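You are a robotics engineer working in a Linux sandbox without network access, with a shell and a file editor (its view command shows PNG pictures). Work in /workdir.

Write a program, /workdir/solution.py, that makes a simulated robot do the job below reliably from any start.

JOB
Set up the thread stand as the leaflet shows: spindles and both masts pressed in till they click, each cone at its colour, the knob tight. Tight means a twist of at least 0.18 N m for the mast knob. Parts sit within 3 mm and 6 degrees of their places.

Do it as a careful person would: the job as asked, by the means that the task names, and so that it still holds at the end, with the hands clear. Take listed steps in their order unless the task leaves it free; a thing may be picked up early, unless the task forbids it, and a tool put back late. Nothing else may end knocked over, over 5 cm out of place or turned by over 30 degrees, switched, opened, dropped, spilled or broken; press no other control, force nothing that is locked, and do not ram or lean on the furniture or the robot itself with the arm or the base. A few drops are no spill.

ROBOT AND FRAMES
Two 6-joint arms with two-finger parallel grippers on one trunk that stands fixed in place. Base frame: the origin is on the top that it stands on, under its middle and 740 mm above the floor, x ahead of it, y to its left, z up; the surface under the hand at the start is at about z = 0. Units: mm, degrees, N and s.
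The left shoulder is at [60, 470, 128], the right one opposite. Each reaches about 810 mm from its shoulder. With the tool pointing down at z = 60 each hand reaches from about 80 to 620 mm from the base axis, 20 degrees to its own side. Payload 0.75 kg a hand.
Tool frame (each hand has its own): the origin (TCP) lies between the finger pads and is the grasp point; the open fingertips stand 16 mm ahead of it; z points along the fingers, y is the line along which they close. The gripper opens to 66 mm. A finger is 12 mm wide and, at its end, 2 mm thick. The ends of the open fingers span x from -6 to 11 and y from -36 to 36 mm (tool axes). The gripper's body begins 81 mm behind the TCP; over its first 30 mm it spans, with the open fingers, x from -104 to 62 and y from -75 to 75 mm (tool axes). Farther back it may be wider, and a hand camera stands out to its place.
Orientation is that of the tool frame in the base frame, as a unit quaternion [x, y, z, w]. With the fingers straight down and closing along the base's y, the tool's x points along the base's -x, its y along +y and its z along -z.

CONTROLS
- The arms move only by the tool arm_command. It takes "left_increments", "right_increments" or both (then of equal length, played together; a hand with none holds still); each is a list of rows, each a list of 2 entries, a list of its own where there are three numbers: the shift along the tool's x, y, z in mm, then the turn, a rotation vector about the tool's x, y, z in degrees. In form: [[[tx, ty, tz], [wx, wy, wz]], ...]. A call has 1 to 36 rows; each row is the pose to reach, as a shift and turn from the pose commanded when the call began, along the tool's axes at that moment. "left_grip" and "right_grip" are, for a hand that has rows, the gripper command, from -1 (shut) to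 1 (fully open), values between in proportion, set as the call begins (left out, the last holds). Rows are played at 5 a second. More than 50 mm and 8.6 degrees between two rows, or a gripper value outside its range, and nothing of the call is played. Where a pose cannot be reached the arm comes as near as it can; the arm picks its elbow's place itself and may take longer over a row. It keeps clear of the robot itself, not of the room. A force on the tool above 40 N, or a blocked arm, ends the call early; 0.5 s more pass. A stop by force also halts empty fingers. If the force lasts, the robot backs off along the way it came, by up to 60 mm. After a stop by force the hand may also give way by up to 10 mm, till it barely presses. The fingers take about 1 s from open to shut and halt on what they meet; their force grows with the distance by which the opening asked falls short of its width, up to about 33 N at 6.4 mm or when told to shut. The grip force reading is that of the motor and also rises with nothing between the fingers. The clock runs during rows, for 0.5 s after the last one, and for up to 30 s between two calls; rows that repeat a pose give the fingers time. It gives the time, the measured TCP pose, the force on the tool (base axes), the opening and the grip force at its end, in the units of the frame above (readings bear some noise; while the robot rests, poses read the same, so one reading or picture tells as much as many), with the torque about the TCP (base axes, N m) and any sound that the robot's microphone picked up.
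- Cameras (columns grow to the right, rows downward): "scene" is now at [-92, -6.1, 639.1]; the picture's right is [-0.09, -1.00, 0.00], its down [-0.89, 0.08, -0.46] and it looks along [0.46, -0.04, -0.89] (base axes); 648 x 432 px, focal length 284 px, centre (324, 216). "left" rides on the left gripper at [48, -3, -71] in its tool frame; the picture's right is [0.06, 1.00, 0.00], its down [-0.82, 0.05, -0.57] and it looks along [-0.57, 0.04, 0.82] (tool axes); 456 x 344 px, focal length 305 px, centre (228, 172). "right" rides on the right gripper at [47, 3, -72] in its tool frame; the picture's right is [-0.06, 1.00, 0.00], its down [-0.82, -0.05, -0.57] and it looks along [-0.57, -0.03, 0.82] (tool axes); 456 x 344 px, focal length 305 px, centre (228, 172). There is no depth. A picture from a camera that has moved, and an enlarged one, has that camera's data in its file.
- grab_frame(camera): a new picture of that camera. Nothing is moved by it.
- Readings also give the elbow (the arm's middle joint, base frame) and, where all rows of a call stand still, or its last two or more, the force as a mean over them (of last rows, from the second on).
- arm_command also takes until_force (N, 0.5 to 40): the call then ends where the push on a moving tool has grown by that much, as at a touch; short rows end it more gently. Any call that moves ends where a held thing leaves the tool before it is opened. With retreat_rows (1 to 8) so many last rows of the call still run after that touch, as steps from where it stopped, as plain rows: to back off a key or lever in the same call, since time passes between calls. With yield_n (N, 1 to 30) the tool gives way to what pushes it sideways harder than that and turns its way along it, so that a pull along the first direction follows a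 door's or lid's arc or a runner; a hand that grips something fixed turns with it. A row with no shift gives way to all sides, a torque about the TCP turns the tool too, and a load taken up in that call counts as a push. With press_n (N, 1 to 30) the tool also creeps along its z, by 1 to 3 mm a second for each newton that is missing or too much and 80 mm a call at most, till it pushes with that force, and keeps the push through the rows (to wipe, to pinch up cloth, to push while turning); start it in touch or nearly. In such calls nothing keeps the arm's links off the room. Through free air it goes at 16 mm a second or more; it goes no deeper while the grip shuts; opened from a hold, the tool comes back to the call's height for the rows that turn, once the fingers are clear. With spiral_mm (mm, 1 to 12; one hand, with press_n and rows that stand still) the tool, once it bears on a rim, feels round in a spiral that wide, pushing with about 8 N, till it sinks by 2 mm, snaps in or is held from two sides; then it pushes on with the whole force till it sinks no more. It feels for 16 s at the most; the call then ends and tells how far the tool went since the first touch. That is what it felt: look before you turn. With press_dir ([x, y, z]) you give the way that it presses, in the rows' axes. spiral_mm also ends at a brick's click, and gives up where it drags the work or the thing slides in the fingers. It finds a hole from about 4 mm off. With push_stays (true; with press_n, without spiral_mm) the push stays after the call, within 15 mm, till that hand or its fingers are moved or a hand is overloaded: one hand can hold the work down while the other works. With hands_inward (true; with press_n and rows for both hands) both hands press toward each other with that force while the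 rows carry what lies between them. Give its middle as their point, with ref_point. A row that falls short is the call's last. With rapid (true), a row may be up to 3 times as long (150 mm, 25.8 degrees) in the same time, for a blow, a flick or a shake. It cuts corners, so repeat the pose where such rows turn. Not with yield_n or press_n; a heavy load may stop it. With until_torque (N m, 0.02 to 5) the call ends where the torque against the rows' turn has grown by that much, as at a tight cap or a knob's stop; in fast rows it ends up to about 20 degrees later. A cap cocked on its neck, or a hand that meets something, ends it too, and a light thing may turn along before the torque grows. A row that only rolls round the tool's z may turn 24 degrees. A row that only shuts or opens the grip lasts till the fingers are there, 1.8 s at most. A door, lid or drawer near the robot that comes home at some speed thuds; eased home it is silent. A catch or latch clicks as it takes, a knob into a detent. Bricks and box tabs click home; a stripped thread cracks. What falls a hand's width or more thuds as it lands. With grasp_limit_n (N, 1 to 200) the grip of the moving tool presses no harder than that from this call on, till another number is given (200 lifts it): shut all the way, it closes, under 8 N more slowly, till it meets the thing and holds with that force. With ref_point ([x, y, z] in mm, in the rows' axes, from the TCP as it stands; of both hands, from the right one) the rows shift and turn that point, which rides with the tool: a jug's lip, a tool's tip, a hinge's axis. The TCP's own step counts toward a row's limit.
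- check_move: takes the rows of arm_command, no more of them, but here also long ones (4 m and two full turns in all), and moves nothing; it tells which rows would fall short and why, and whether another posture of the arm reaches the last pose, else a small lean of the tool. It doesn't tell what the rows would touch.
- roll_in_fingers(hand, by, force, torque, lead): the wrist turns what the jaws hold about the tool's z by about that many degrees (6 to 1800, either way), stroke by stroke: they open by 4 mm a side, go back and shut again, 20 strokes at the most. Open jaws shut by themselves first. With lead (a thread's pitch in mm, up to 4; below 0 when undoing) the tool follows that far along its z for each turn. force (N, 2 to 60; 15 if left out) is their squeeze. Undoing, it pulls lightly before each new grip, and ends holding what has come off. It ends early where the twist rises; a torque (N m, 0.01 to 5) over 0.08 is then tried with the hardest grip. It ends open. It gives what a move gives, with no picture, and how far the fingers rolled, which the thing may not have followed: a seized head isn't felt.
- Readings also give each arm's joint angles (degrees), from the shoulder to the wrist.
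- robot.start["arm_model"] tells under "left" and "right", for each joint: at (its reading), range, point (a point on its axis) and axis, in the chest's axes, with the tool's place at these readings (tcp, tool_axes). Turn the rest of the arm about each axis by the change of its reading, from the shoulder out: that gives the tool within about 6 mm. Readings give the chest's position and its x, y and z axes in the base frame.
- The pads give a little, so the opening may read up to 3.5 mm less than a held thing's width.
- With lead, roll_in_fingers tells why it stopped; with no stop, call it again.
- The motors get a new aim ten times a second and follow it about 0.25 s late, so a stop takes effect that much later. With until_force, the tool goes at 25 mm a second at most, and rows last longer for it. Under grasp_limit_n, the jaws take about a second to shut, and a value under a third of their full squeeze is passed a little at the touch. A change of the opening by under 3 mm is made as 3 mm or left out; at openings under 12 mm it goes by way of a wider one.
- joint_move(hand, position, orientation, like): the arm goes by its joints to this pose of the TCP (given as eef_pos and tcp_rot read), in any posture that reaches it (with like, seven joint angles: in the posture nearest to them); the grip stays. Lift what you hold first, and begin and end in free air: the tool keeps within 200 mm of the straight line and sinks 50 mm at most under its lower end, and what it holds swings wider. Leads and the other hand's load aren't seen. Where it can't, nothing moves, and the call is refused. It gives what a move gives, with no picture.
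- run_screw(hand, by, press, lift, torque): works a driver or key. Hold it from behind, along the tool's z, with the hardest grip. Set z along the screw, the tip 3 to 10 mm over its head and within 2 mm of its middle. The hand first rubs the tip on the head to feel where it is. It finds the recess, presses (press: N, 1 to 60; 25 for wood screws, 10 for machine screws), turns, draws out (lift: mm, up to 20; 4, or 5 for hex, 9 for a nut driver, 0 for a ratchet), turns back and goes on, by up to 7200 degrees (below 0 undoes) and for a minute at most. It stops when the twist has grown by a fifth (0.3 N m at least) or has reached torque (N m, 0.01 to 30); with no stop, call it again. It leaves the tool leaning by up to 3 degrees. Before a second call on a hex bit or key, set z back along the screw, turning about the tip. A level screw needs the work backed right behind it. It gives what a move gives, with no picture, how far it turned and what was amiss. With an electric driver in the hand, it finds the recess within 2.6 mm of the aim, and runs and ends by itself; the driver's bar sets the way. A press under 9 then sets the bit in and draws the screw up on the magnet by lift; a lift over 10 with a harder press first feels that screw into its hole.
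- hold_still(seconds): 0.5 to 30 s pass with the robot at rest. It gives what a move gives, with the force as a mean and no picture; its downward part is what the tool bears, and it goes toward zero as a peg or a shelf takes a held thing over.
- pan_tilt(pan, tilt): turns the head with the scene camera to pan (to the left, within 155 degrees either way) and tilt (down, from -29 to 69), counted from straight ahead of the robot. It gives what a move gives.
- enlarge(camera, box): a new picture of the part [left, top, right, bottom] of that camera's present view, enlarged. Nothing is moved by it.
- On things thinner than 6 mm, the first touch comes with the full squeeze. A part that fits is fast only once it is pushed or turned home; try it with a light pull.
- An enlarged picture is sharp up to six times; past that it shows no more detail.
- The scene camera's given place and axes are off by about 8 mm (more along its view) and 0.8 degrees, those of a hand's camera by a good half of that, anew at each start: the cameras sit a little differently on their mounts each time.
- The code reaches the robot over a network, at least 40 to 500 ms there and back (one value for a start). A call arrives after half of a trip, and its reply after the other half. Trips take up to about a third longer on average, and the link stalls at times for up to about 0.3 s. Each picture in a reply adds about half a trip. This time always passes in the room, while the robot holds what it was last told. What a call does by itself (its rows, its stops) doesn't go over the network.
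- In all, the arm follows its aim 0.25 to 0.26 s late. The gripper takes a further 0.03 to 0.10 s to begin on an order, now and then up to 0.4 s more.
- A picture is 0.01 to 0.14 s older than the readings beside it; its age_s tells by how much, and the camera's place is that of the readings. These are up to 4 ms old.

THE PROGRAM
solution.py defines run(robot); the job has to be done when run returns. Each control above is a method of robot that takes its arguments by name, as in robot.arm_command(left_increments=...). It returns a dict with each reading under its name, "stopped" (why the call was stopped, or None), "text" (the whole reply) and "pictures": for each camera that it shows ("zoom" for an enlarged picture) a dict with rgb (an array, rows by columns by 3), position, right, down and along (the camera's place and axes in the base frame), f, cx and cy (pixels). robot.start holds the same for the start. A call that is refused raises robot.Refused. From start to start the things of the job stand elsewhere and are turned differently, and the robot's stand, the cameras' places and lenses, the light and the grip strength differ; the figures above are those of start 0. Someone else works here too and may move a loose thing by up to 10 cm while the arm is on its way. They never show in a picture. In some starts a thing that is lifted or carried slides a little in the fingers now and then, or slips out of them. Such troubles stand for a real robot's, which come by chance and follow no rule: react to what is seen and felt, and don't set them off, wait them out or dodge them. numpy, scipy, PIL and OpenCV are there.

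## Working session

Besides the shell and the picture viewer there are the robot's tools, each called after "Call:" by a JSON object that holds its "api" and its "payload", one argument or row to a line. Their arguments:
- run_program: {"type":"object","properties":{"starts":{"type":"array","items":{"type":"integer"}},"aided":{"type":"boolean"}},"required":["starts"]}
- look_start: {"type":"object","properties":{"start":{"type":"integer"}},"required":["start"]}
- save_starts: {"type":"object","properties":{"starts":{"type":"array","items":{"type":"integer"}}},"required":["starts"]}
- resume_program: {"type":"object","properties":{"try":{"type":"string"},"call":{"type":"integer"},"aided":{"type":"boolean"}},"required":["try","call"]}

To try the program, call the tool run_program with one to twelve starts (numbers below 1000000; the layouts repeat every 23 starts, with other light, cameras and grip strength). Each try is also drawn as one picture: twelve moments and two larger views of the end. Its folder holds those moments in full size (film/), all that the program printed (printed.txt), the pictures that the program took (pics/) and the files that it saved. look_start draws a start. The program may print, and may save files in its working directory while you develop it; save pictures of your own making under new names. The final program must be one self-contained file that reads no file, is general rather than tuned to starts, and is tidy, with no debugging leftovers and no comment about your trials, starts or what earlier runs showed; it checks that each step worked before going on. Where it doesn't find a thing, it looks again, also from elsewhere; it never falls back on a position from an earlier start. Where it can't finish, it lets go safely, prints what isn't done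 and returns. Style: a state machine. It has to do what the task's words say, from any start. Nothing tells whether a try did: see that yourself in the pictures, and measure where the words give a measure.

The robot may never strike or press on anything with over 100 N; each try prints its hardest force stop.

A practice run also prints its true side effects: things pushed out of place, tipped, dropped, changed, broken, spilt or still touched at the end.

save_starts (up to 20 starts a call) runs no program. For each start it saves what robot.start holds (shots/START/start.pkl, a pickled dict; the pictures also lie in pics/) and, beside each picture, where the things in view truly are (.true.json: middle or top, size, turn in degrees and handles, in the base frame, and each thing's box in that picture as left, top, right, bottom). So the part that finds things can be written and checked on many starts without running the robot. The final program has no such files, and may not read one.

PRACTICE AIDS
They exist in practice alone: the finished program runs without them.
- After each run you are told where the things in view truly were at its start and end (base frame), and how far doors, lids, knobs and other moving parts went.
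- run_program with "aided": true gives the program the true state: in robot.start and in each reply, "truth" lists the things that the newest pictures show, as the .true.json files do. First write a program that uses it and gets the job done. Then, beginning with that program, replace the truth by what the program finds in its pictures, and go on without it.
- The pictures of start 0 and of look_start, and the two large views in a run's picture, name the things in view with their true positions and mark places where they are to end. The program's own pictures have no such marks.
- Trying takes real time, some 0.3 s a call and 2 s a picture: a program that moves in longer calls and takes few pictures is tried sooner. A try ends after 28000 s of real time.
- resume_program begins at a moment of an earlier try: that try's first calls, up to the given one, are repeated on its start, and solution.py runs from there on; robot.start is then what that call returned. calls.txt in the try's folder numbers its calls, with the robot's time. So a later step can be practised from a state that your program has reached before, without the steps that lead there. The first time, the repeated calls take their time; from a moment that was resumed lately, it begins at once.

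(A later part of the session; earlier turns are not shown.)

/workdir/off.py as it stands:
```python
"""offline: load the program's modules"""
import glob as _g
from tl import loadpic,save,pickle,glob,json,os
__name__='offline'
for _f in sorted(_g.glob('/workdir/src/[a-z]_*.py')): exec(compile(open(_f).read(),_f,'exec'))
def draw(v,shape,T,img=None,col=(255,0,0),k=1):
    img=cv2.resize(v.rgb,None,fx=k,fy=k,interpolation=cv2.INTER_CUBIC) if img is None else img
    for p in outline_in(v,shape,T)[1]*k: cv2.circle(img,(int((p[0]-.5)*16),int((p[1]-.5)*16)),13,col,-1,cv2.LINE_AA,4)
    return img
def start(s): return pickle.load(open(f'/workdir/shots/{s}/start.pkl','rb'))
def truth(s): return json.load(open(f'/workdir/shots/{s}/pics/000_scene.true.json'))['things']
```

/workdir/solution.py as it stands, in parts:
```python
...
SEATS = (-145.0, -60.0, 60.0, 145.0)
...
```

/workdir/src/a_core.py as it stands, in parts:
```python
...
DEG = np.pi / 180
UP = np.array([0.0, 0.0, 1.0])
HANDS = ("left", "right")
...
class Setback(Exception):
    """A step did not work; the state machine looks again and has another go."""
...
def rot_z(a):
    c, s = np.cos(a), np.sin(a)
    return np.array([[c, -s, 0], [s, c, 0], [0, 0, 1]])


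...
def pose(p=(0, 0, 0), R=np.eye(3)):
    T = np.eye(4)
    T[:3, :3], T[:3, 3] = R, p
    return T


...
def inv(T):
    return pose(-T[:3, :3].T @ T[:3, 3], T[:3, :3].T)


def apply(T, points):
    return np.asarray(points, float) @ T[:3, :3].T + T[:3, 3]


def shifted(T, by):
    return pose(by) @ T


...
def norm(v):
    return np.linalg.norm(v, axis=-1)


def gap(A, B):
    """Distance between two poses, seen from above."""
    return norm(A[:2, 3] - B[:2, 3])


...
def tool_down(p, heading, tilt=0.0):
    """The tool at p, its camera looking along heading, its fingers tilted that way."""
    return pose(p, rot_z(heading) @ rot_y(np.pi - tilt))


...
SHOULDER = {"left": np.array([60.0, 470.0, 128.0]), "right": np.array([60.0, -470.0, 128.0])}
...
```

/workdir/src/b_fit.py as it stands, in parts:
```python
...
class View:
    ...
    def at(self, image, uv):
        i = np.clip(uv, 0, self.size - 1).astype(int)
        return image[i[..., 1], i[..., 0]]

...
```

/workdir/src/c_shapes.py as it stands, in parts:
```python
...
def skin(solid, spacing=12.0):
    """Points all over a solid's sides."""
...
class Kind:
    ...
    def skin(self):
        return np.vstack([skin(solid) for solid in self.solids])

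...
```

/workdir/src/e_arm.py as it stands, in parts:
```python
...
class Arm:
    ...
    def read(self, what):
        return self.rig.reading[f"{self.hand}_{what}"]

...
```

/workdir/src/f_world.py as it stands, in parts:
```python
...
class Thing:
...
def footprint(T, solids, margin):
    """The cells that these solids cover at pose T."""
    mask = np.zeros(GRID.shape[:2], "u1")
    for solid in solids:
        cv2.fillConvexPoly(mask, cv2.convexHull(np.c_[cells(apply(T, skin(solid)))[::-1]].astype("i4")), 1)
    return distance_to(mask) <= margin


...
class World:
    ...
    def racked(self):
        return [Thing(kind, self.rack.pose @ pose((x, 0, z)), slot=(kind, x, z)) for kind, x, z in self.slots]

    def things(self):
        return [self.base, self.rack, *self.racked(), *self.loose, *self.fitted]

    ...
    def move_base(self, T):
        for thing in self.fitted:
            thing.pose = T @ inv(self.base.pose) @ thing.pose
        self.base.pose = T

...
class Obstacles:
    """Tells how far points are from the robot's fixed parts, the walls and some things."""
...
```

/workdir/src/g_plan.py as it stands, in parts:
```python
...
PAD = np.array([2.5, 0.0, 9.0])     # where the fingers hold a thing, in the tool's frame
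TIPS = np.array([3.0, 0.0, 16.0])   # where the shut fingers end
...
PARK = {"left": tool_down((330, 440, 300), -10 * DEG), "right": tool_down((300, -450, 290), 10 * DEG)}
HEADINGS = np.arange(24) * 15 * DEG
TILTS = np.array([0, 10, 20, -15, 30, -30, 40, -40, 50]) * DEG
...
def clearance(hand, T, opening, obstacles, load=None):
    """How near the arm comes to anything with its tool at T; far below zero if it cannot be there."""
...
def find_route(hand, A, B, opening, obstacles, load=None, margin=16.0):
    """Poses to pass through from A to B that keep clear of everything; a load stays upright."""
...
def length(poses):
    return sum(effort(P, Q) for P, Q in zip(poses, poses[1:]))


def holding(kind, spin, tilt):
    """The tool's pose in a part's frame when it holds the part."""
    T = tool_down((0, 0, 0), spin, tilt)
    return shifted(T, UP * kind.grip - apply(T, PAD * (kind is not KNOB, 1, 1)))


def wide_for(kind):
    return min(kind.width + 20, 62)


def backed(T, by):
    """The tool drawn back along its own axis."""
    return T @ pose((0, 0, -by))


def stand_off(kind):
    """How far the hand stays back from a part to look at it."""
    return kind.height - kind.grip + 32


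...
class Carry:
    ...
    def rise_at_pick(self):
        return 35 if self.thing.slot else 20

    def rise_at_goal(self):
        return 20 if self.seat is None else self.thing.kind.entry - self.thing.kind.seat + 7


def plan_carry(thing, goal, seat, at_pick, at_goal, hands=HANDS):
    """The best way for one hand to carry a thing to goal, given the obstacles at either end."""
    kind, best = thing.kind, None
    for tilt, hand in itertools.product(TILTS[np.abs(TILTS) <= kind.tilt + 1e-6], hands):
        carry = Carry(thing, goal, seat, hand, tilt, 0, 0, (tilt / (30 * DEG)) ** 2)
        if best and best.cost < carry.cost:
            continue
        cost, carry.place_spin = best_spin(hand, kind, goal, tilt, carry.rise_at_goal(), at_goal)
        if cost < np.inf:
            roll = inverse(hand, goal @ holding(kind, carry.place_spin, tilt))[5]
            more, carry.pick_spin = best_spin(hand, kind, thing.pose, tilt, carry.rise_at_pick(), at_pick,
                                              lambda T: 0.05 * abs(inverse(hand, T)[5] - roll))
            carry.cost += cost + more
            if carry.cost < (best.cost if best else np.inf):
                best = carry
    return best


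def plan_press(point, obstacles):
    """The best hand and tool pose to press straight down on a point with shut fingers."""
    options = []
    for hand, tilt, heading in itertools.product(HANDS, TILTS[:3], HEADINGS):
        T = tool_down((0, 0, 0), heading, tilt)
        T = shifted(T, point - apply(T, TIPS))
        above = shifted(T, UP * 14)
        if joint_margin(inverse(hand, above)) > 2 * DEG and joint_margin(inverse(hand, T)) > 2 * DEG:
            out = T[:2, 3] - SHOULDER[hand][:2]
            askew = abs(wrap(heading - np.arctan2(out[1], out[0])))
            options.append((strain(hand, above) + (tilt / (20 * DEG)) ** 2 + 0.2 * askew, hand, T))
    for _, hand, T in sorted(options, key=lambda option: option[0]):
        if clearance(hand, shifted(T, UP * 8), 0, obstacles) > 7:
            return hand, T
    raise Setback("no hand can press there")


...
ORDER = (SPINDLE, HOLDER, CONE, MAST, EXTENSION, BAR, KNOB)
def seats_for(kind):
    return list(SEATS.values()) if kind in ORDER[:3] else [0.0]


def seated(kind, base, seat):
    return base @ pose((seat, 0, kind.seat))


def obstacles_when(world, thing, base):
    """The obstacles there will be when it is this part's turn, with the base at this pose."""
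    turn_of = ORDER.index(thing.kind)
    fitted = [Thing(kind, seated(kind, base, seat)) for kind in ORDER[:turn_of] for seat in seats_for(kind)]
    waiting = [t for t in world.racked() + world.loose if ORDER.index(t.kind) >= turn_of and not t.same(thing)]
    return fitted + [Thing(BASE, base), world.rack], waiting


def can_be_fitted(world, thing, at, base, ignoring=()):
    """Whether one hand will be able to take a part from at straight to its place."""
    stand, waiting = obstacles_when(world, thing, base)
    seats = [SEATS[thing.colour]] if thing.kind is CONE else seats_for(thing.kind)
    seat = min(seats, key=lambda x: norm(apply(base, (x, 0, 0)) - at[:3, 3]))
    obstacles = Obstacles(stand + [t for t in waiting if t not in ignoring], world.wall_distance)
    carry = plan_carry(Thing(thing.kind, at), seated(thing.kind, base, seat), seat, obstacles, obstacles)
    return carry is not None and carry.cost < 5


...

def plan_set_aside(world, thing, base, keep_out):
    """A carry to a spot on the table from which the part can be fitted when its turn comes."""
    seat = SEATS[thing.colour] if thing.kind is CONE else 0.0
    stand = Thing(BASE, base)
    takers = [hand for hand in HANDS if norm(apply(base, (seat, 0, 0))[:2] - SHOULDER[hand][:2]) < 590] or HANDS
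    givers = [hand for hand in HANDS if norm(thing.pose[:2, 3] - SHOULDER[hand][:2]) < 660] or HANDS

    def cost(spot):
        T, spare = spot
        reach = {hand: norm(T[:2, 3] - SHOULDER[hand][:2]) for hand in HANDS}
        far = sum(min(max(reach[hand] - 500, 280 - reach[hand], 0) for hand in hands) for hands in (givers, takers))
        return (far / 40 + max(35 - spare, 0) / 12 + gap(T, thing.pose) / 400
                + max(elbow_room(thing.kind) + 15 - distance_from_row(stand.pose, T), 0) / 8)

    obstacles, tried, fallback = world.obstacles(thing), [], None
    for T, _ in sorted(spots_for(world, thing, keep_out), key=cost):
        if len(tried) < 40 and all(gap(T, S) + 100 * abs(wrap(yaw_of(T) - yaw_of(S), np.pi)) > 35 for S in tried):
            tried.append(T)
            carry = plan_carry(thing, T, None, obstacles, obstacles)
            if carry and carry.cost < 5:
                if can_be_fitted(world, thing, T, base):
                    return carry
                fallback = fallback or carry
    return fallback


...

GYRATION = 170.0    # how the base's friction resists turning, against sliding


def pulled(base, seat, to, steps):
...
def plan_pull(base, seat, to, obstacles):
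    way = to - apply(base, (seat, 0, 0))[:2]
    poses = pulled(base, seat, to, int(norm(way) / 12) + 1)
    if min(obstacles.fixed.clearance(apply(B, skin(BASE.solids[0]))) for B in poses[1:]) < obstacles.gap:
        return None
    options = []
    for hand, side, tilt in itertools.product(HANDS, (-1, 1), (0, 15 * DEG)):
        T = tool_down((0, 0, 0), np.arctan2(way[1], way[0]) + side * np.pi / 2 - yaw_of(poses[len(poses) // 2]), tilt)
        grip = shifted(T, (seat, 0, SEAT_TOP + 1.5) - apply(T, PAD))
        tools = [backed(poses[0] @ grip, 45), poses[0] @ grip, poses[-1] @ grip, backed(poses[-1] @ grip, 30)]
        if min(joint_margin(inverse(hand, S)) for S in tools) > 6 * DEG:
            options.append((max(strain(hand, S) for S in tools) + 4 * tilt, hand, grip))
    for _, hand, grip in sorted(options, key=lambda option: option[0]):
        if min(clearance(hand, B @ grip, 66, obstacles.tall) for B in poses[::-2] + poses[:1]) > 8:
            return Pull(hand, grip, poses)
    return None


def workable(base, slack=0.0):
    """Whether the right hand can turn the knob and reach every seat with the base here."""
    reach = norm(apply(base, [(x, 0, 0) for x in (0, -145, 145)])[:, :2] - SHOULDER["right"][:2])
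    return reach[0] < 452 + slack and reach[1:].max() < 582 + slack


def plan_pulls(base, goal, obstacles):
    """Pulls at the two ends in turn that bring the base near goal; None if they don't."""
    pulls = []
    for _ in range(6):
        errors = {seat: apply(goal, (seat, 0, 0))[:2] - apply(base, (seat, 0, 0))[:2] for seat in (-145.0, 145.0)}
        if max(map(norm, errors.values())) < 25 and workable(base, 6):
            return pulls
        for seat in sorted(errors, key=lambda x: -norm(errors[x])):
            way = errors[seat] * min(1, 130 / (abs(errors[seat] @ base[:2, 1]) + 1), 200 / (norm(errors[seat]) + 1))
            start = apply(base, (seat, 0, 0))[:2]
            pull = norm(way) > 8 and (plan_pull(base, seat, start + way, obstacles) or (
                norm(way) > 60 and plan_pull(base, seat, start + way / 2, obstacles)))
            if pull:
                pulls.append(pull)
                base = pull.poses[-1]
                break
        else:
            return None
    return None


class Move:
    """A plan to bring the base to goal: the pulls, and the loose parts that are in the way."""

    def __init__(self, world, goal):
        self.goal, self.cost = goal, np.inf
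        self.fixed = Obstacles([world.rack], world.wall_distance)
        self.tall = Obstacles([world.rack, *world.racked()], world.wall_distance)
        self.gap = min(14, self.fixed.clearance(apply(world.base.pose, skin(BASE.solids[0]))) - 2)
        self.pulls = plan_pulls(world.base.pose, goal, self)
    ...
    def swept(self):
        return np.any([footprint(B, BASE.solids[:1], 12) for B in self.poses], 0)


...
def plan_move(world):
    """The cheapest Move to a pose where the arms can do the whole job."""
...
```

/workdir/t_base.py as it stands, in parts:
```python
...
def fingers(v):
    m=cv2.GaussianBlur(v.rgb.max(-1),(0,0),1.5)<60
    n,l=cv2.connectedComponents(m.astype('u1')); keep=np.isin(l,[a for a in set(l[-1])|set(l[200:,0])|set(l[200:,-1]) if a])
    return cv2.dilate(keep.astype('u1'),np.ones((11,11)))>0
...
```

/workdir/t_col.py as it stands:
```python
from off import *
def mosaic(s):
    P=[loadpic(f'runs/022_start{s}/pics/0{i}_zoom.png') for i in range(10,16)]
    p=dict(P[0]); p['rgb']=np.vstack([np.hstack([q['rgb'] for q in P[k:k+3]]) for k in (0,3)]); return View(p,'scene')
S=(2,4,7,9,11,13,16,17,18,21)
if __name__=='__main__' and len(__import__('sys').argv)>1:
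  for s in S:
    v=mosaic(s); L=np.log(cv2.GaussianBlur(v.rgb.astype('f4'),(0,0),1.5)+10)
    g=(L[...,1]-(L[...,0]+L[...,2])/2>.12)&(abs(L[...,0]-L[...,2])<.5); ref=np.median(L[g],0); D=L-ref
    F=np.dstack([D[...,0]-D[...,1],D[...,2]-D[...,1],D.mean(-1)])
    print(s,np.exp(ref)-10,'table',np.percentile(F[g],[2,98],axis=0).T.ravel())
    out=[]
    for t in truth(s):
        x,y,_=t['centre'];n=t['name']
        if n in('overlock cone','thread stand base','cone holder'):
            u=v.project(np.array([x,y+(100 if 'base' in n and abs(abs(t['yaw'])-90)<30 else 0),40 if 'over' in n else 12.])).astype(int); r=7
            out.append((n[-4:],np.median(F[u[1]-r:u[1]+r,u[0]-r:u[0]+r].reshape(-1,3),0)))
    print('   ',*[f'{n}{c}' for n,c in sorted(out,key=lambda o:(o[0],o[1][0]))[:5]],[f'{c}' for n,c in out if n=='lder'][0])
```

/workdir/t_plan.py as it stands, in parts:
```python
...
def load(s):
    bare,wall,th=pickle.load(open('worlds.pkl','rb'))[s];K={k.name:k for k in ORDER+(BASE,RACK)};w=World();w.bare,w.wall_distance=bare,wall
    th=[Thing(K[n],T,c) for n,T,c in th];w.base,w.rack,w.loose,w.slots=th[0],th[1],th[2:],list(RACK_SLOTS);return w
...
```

View /workdir/view/m.png

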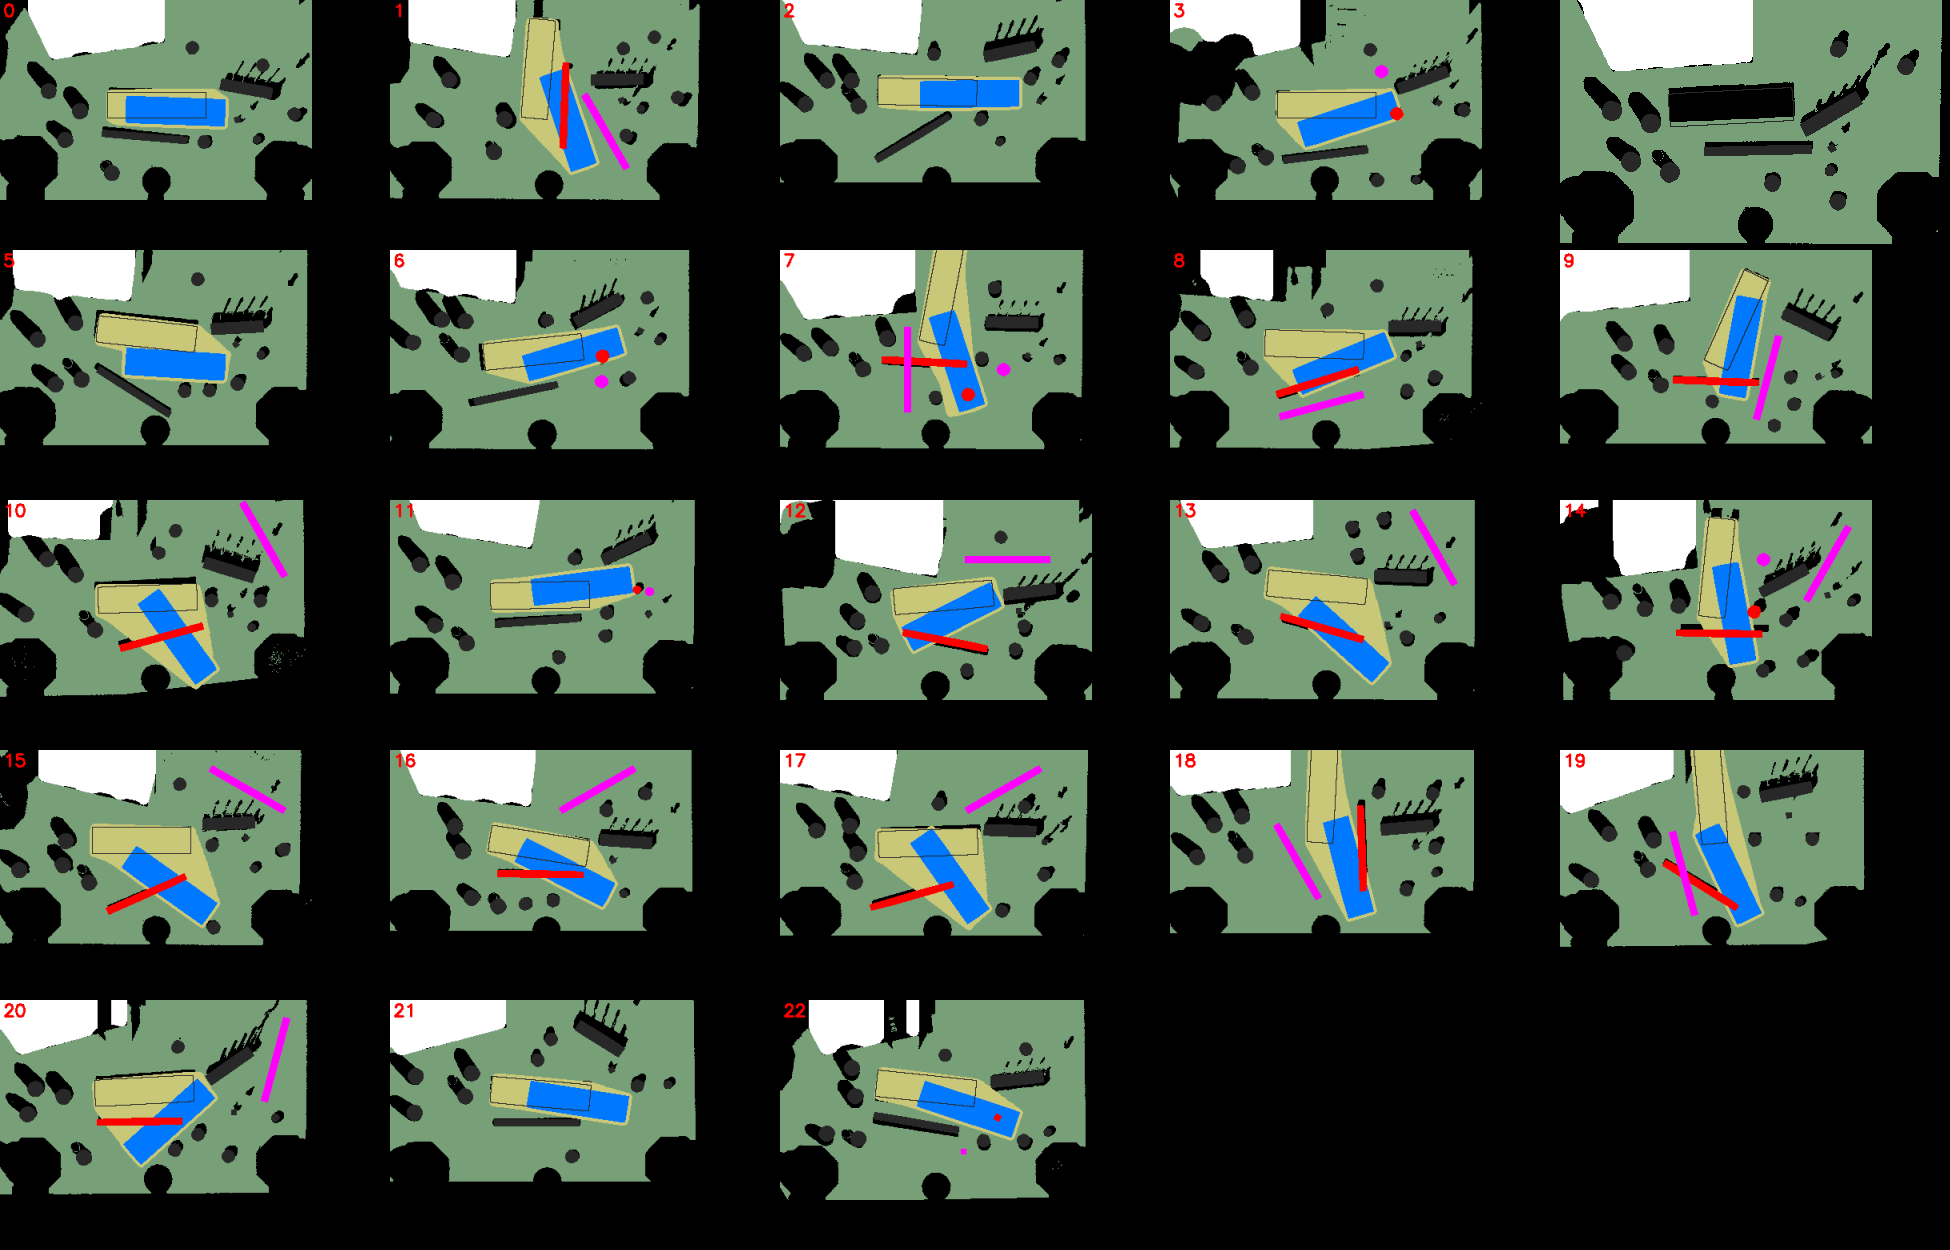

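```bash
cd /workdir && python3 - <<'EOF'
s=open('src/g_plan.py').read()
a=s.index("        for seat in sorted(errors, key=lambda x: -norm(errors[x])):");b=s.index("class Move:")
s=s[:a]+'''        pull = None
        for seat, (share, veer) in itertools.product(sorted(errors, key=lambda x: -norm(errors[x])), DETOURS):
            way = rot_z(veer)[:2, :2] @ errors[seat]
            way *= share * min(1, 130 / (abs(way @ base[:2, 1]) + 1), 200 / (norm(way) + 1))
            if not pull and norm(way) > (8 if (share, veer) == DETOURS[0] else 35):
                pull = plan_pull(base, seat, apply(base, (seat, 0, 0))[:2] + way, obstacles)
        if not pull:
            return None
        pulls.append(pull)
        base = pull.poses[-1]
    return None


'''+s[b:]
s=s.replace('''GYRATION = 170.0    # how the base's friction resists turning, against sliding
''','''GYRATION = 170.0    # how the base's friction resists turning, against sliding
DETOURS = [(1, 0), (1, -25 * DEG), (1, 25 * DEG), (0.5, 0), (0.6, -50 * DEG), (0.6, 50 * DEG)]
''')
s=s.replace('''    return reach[0] < 452 + slack and reach[1:].max() < 582 + slack
''','''    return (reach[0] < 452 + slack and reach[1:].max() < 582 + slack and norm(base[:2, 3]) > 195 - slack
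            and apply(base, skin(BASE.solids[0], 200.0))[:, 0].min() > 10 - slack)
''')
s=s.replace("SEAT_TOP + 1.5) - apply(T, PAD))","SEAT_TOP - 0.5) - apply(T, PAD))")
s=s.replace('''def plan_press(point, obstacles):
    """The best hand and tool pose to press straight down on a point with shut fingers."""
    options = []
    for hand, tilt, heading in itertools.product(HANDS, TILTS[:3], HEADINGS):
        T = tool_down((0, 0, 0), heading, tilt)
        T = shifted(T, point - apply(T, TIPS))
''','''def plan_press(point, headings, obstacles):
    """The best hand and tool pose to press straight down on a point with the fingertips."""
    options = []
    for hand, tilt, heading in itertools.product(HANDS, TILTS[:3], headings):
        T = tool_down((0, 0, 0), heading, tilt)
        T = shifted(T, point - apply(T, TIPS))
''')
s=s.replace("if clearance(hand, shifted(T, UP * 8), 0, obstacles) > 7:","if clearance(hand, T, 20, obstacles) > 7:")
s+='''

# ---------------------------------------------------------------- what to do next

def due(world):
    """The kind of part that the leaflet has next; None once all are fitted."""
    return next((kind for kind in ORDER if sum(t.kind is kind for t in world.fitted) < len(seats_for(kind))), None)


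def free_seats(world, thing):
    taken = [t.seat for t in world.fitted if t.kind is thing.kind]
    seats = [SEATS[thing.colour]] if thing.kind is CONE else seats_for(thing.kind)
    return [seat for seat in seats if seat not in taken]


def plan_fitting(world, things):
    """A carry that fits one of these parts, or else one that brings it where the other hand can."""
    base, options = world.base.pose, []
    for thing in things:
        shoulder = SHOULDER["left" if thing.pose[1, 3] > 100 else "right"]
        reach, seat = max((norm((apply(base, (x, 0, 0)) - shoulder)[:2]), x) for x in free_seats(world, thing))
        options.append((-round(reach), thing.slot[1] if thing.slot else gap(thing.pose, base), seat, thing))
    options.sort(key=lambda option: option[:2])
    for limit in (5, np.inf):
        for _, _, seat, thing in options:
            obstacles = world.obstacles(thing)
            carry = plan_carry(thing, seated(thing.kind, base, seat), seat, obstacles)
            if not (carry and carry.cost < limit) and thing.kind.patch:
                carry = plan_set_aside(world, thing, base, False, only_useful=limit < np.inf)
            if carry and carry.cost < limit:
                return carry
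    raise Setback(f"no hand can get the {things[0]} to its place")
'''
s=s.replace("def plan_carry(thing, goal, seat, at_pick, at_goal, hands=HANDS):\n    \"\"\"The best way for one hand to carry a thing to goal, given the obstacles at either end.\"\"\"\n    kind, best = thing.kind, None\n    for tilt, hand in itertools.product(TILTS[np.abs(TILTS) <= kind.tilt + 1e-6], hands):",
"def plan_carry(thing, goal, seat, obstacles):\n    \"\"\"The best way for one hand to carry a thing to goal; None if there is none.\"\"\"\n    kind, best = thing.kind, None\n    most = 0 if kind is KNOB and seat is not None else kind.tilt\n    for tilt, hand in itertools.product(TILTS[np.abs(TILTS) <= most + 1e-6], HANDS):")
s=s.replace("carry.rise_at_goal(), at_goal)","carry.rise_at_goal(), obstacles)").replace("carry.rise_at_pick(), at_pick,","carry.rise_at_pick(), obstacles,")
s=s.replace("seat, obstacles, obstacles)","seat, obstacles)").replace("None, obstacles, obstacles)","None, obstacles)")
s=s.replace("def plan_set_aside(world, thing, base, keep_out):","def plan_set_aside(world, thing, base, keep_out, only_useful=False):").replace("    return fallback\n","    return None if only_useful else fallback\n")
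s=s.replace('''    waiting = [t for t in world.racked()''','''    fitted += [Thing(t.kind, seated(t.kind, base, t.seat)) for t in world.fitted if t.kind is thing.kind]
    waiting = [t for t in world.racked()''')
s=s.replace('''    seats = [SEATS[thing.colour]] if thing.kind is CONE else seats_for(thing.kind)
    seat = min(seats, key=lambda x: norm(apply(base, (x, 0, 0)) - at[:3, 3]))
    obstacles = Obstacles(stand + [t for t in waiting if t not in ignoring], world.wall_distance)
''','''    seat = max(free_seats(world, thing), key=lambda x: norm(apply(base, (x, 0, 0)) - SHOULDER["right"]))
    obstacles = Obstacles(stand + waiting, world.wall_distance)
''').replace("at, base, ignoring=()):","at, base):")
open('src/g_plan.py','w').write(s)
EOF
cat > t_sim.py <<'EOF'
from t_plan import *
import traceback
def sim(s,verbose=False):
    w=load(s);at=dict(PARK);out=[];t0=time.time();worst=0
    def go(hand,T,opening,obs,load=None):
        other='left' if hand=='right' else 'right'
        if at[other] is not PARK[other]: find_route(other,at[other],PARK[other],50,w.obstacles());at[other]=PARK[other]
        r=find_route(hand,at[hand],T,opening,obs,load);n=length([at[hand]]+r);at[hand]=T
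        if n>1500: out.append(f'[long {n:.0f}]')
    def do(c):
        th=c.thing;k=th.kind;G=th.pose@holding(k,c.pick_spin,c.tilt)
        go(c.hand,backed(G,stand_off(k)),wide_for(k),w.obstacles())
        at[c.hand]=shifted(G,UP*c.rise_at_pick());H=holding(k,0,c.tilt);D=c.goal@holding(k,c.place_spin,c.tilt)
        go(c.hand,shifted(D,UP*c.rise_at_goal()),k.width,w.obstacles(th),apply(inv(H),k.skin))
        at[c.hand]=backed(D,stand_off(k))
        if th.slot: w.slots.remove(th.slot);th.slot=None
        else: w.loose.remove(th)
        th.pose=c.goal;th.seat=c.seat;(w.loose if c.seat is None else w.fitted).append(th)
        out.append(f"{'>' if c.seat is None else ''}{k.name.split()[-1][:3]}{c.hand[0].upper()}{c.tilt/DEG:.0f}"+(f'({c.cost:.1f})' if c.cost>2.5 else ''))
        if c.seat is not None and k in (SPINDLE,MAST):
            h,T=plan_press(apply(th.pose,UP*k.height),HEADINGS,w.obstacles(th));go(h,shifted(T,UP*14),0,w.obstacles())
            if h!='right' or T[2,2]>-.999: out.append(f'p{h[0]}{np.arccos(-T[2,2])/DEG:.0f}')
    try:
        m=plan_move(w)
        for th in m.in_the_way: do(plan_set_aside(w,th,m.end,m.swept()))
        for p in m.pulls:
            go(p.hand,backed(p.poses[0]@p.grip,45),66,w.obstacles());old=footprint(w.base.pose,BASE.solids,15);w.move_base(p.poses[-1]);at[p.hand]=backed(p.poses[-1]@p.grip,30);w.bare|=old;out.append('pull'+p.hand[0])
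        n=0
        while (k:=due(w)) and n<30:
            n+=1;things=[t for t in w.racked()+w.loose if t.kind is k]
            if not things: out.append('missing '+k.name);break
            c=plan_fitting(w,things);w.bare|=footprint(c.thing.pose,c.thing.kind.solids,10);do(c)
    except Setback as e: out.append('FAIL '+str(e))
    except Exception: traceback.print_exc()
    print(s,'%.0fs'%(time.time()-t0),*out,flush=True);return w
if __name__=='__main__':
    for s in map(int,sys.argv[1:]): sim(s)
EOF
(python3 t_sim.py $(seq 0 2 22) > /tmp/a.txt 2>&1 &  python3 t_sim.py $(seq 1 2 21) > /tmp/b.txt 2>&1; wait); sort -n /tmp/a.txt /tmp/b.txt
```

```text
Still running in the background as job /tmp/bash_jobs.1000/2b42b6d1f490 (pid 3736).
```

```bash
ls /tmp/bash_jobs.1000/2b42b6d1f490; cat /tmp/bash_jobs.1000/2b42b6d1f490/rc 2>/dev/null; ps aux | grep -c t_sim; echo; cat /tmp/a.txt | cut -c1-220 | tail -40; echo ----; cat /tmp/b.txt | cut -c1-220| tail -40
```

```text
pid
rc
stderr
stdout
waiter
0
1

0 10s >barR0 pulll spiR10 pl0 spiR10 pl0 spiR10 spiR10 holR0 holR0 holR0 holR0 >conL-30 conL30 conL0 conL10 conR10 masR0 extR10 barR0 knoR0(4.4)
2 10s pulll spiR10 pl0 spiR10 spiR10 spiR10 holR10 holL20(2.7) holR0 holR0 >conL0 >conL0 conL30 conL10 conR-15 conR0 masR0 extR10 barR10 knoR0
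4 16s >holL0 >barR0 >conL10 pullr pullr pulll spiR10 pl0 spiR0 pl0 spiR10 spiR10 holL0 holR0 holR0 holR0 conL30 conL20 conL0 conL20 masR0 extR10 barR10 knoR0
6 10s >holR0 pulll spiR10 pl0 spiR10 spiR10 spiR10 holR0 holR10 holR0 holR0 >conL10 conL40(4.2) conL20 conL0 conR0 masR0 extR10 barR10 knoR0
8 299s >barR0 pulll spiR10 pl0 spiR10 pl0 spiR10 spiR10 holL20 holR0 holR10 holR-15 >conL0 conL30 conL-15 conL0 conR20 masR0 extR10 barR10 >knoR0 >knoR0 >knoR0 >knoR0 >knoR0 >knoR0 >knoR0 >knoR0 >knoR0 >knoR0 >knoR0 >kno
10 11s >barR0 pullr pullr pulll spiR10 pl0 spiR0 spiR10 spiR10 holR10 holR20(2.6) holR0 holR-30(3.0) conL30 conL20 conL10 conL0 masR0 extR10 barR0 knoR0
12 10s pullr pullr spiR10 pl0 spiR10 spiR10 spiR10 holR10 holR10 holR-15 holR0 >conL-30 conL40 conL-15 conL0 conR-15 masR0 extR10 barR0 missing knob
14 12s >holR0 >barR0 pullr spiR10 pr10 spiR10 spiR10 spiR10 holR0 holR0 holR0 holR-15 conR30 conL20 conL-40 conL20 masR0 extR10 barR10 knoR0
16 11s >barR0 pullr spiR10 pl0 spiR0 spiR10 spiR10 holL0 holR0 holR0 holR0 conL40(3.2) conL30 conL10 conL0 masR0 extR10 barR0 knoR0
18 11s >barR-15(2.6) pulll pullr spiR0 spiR10 spiR10 spiR10 holR0 holR0 holR0 holR0 conL30 conL30 conL20 conL20 masR0 extR10 barR-15 knoR0
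20 244s >barR0 pulll pulll spiR0 pl0 spiR10 pl0 spiR10 spiR10 holL0 holR0 holR0 holR10 conL40(3.4) conL30 conL-30 conL0 masR0 extR10 barR-15 >knoR-15 >knoR0 >knoR0 >knoR0 >knoR0 >knoR0 >knoR0 >knoR0 >knoR0 >knoR0 >knoR0 
22 259s >barR0 pulll pulll spiR10 pl0 spiR10 pl0 spiR10 spiR10 holR0 holR-15 holR-15 holR0 conL40(4.0) conL30 conL-30 conL0 masR0 extR10 barR10 >knoR-15 >knoR0 >knoR0 >knoR0 >knoR0 >knoR0 >knoR0 >knoR0 >knoR0 >knoR0 >kno
----
1 11s >barR0 pulll pullr pullr spiR0 spiR0 spiR10 spiR10 holR0 holR0 holR0 holR0 conR30 conL20 conL10 conL10 masR0 extR10 barR0 knoR0
3 8s >holR0 pulll spiR10 pl0 spiR10 pl0 spiR10 spiR10 holR0 holR0 holR0 holR0 >conL-40 conL40 conL-15 conL0 conR10 masR0 extR10 barR10 knoR0(4.2)
5 307s >barL0 pulll pullr spiR10 pl0 spiR10 spiR10 spiR10 holL10 holR0 holR0 holR-15 >conL-30 conL30 conL-15 conL0 conR0 masR0 extR10 barR10 >knoR0 >knoR0 >knoR0 >knoR0 >knoR0 >knoR0 >knoR0 >knoR0 >knoR0 >knoR0 >knoR0 >k
7 13s >holR0 >barL0 pulll pullr pullr spiR10 pr10 spiR0 spiR10 spiR10 holR10 holR0 holR0 holR0 conL30 conL20 conL20 conL20 masR0 extR10 barR-15(3.8) knoR0(2.6)
9 276s >barR0 pullr spiR0 spiR0 spiR10 spiR10 holR0 holR0 holR-15 holR0 conR40(2.7) conR40 conL20 conL20 masR0 extR-15 barR-15 >knoR-15 >knoR0 >knoR0 >knoR0 >knoR0 >knoR0 >knoR0 >knoR0 >knoR0 >knoR0 >knoR0 >knoR0 >knoR0 
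11 266s >knoR0 pullr spiR10 pr10 spiR10 spiR10 spiR10 holR10 holR0 holR0 holR0 >conL-15 >conL10 conL30 conL10 conR0 conR0 masR0 extR10 barR10 >knoR0 >knoR0 >knoR0 >knoR0 >knoR0 >knoR0 >knoR0 >knoR0 >knoR0 >knoR0 >knoR0 >
13 12s >barR0 pullr pullr spiR10 pl0 spiR10 pl0 spiR10 spiR10 holR10(2.5) holR0 holR20(3.0) holR-15 conL30 conL20 conL-30 conL0 masR0 extR10 barR0 knoR0
15 12s >barR0 pullr pullr spiR10 pl0 spiR10 pl0 spiR10 spiR10 holR10 holR0 holR20(2.6) holR0 conL-40 conL20 conL-15 conL0 masR0 extR10 barR0 knoR0
17 8s pullr pulll spiR10 pl0 spiR10 spiR10 spiR10 holR0 holR20(2.6) holR-15 holR0 >conL10 conL40(2.8) conL-30 conL0 conR0 masR0 extR10 barR0 missing knob
19 265s >barL0 pulll pullr spiR10 pl0 spiR0 spiR10 spiR10 holR10 holR0 holR10 holR0 conL20 conL10 conL-15 conL10 masR0 extR10 barR-15(3.3) >knoR-15 >knoR0 >knoR0 >knoR0 >knoR0 >knoR0 >knoR0 >knoR0 >knoR0 >knoR0 >knoR0 >k
21 9s pullr spiR20 pl0 spiR20 spiR10 spiR10 holR10 holL20 holR0 holR-30(3.3) >conL0 >conL0 conR-15 conL20 conL10 conR0 masR0 extR10 barR0 knoR0
```

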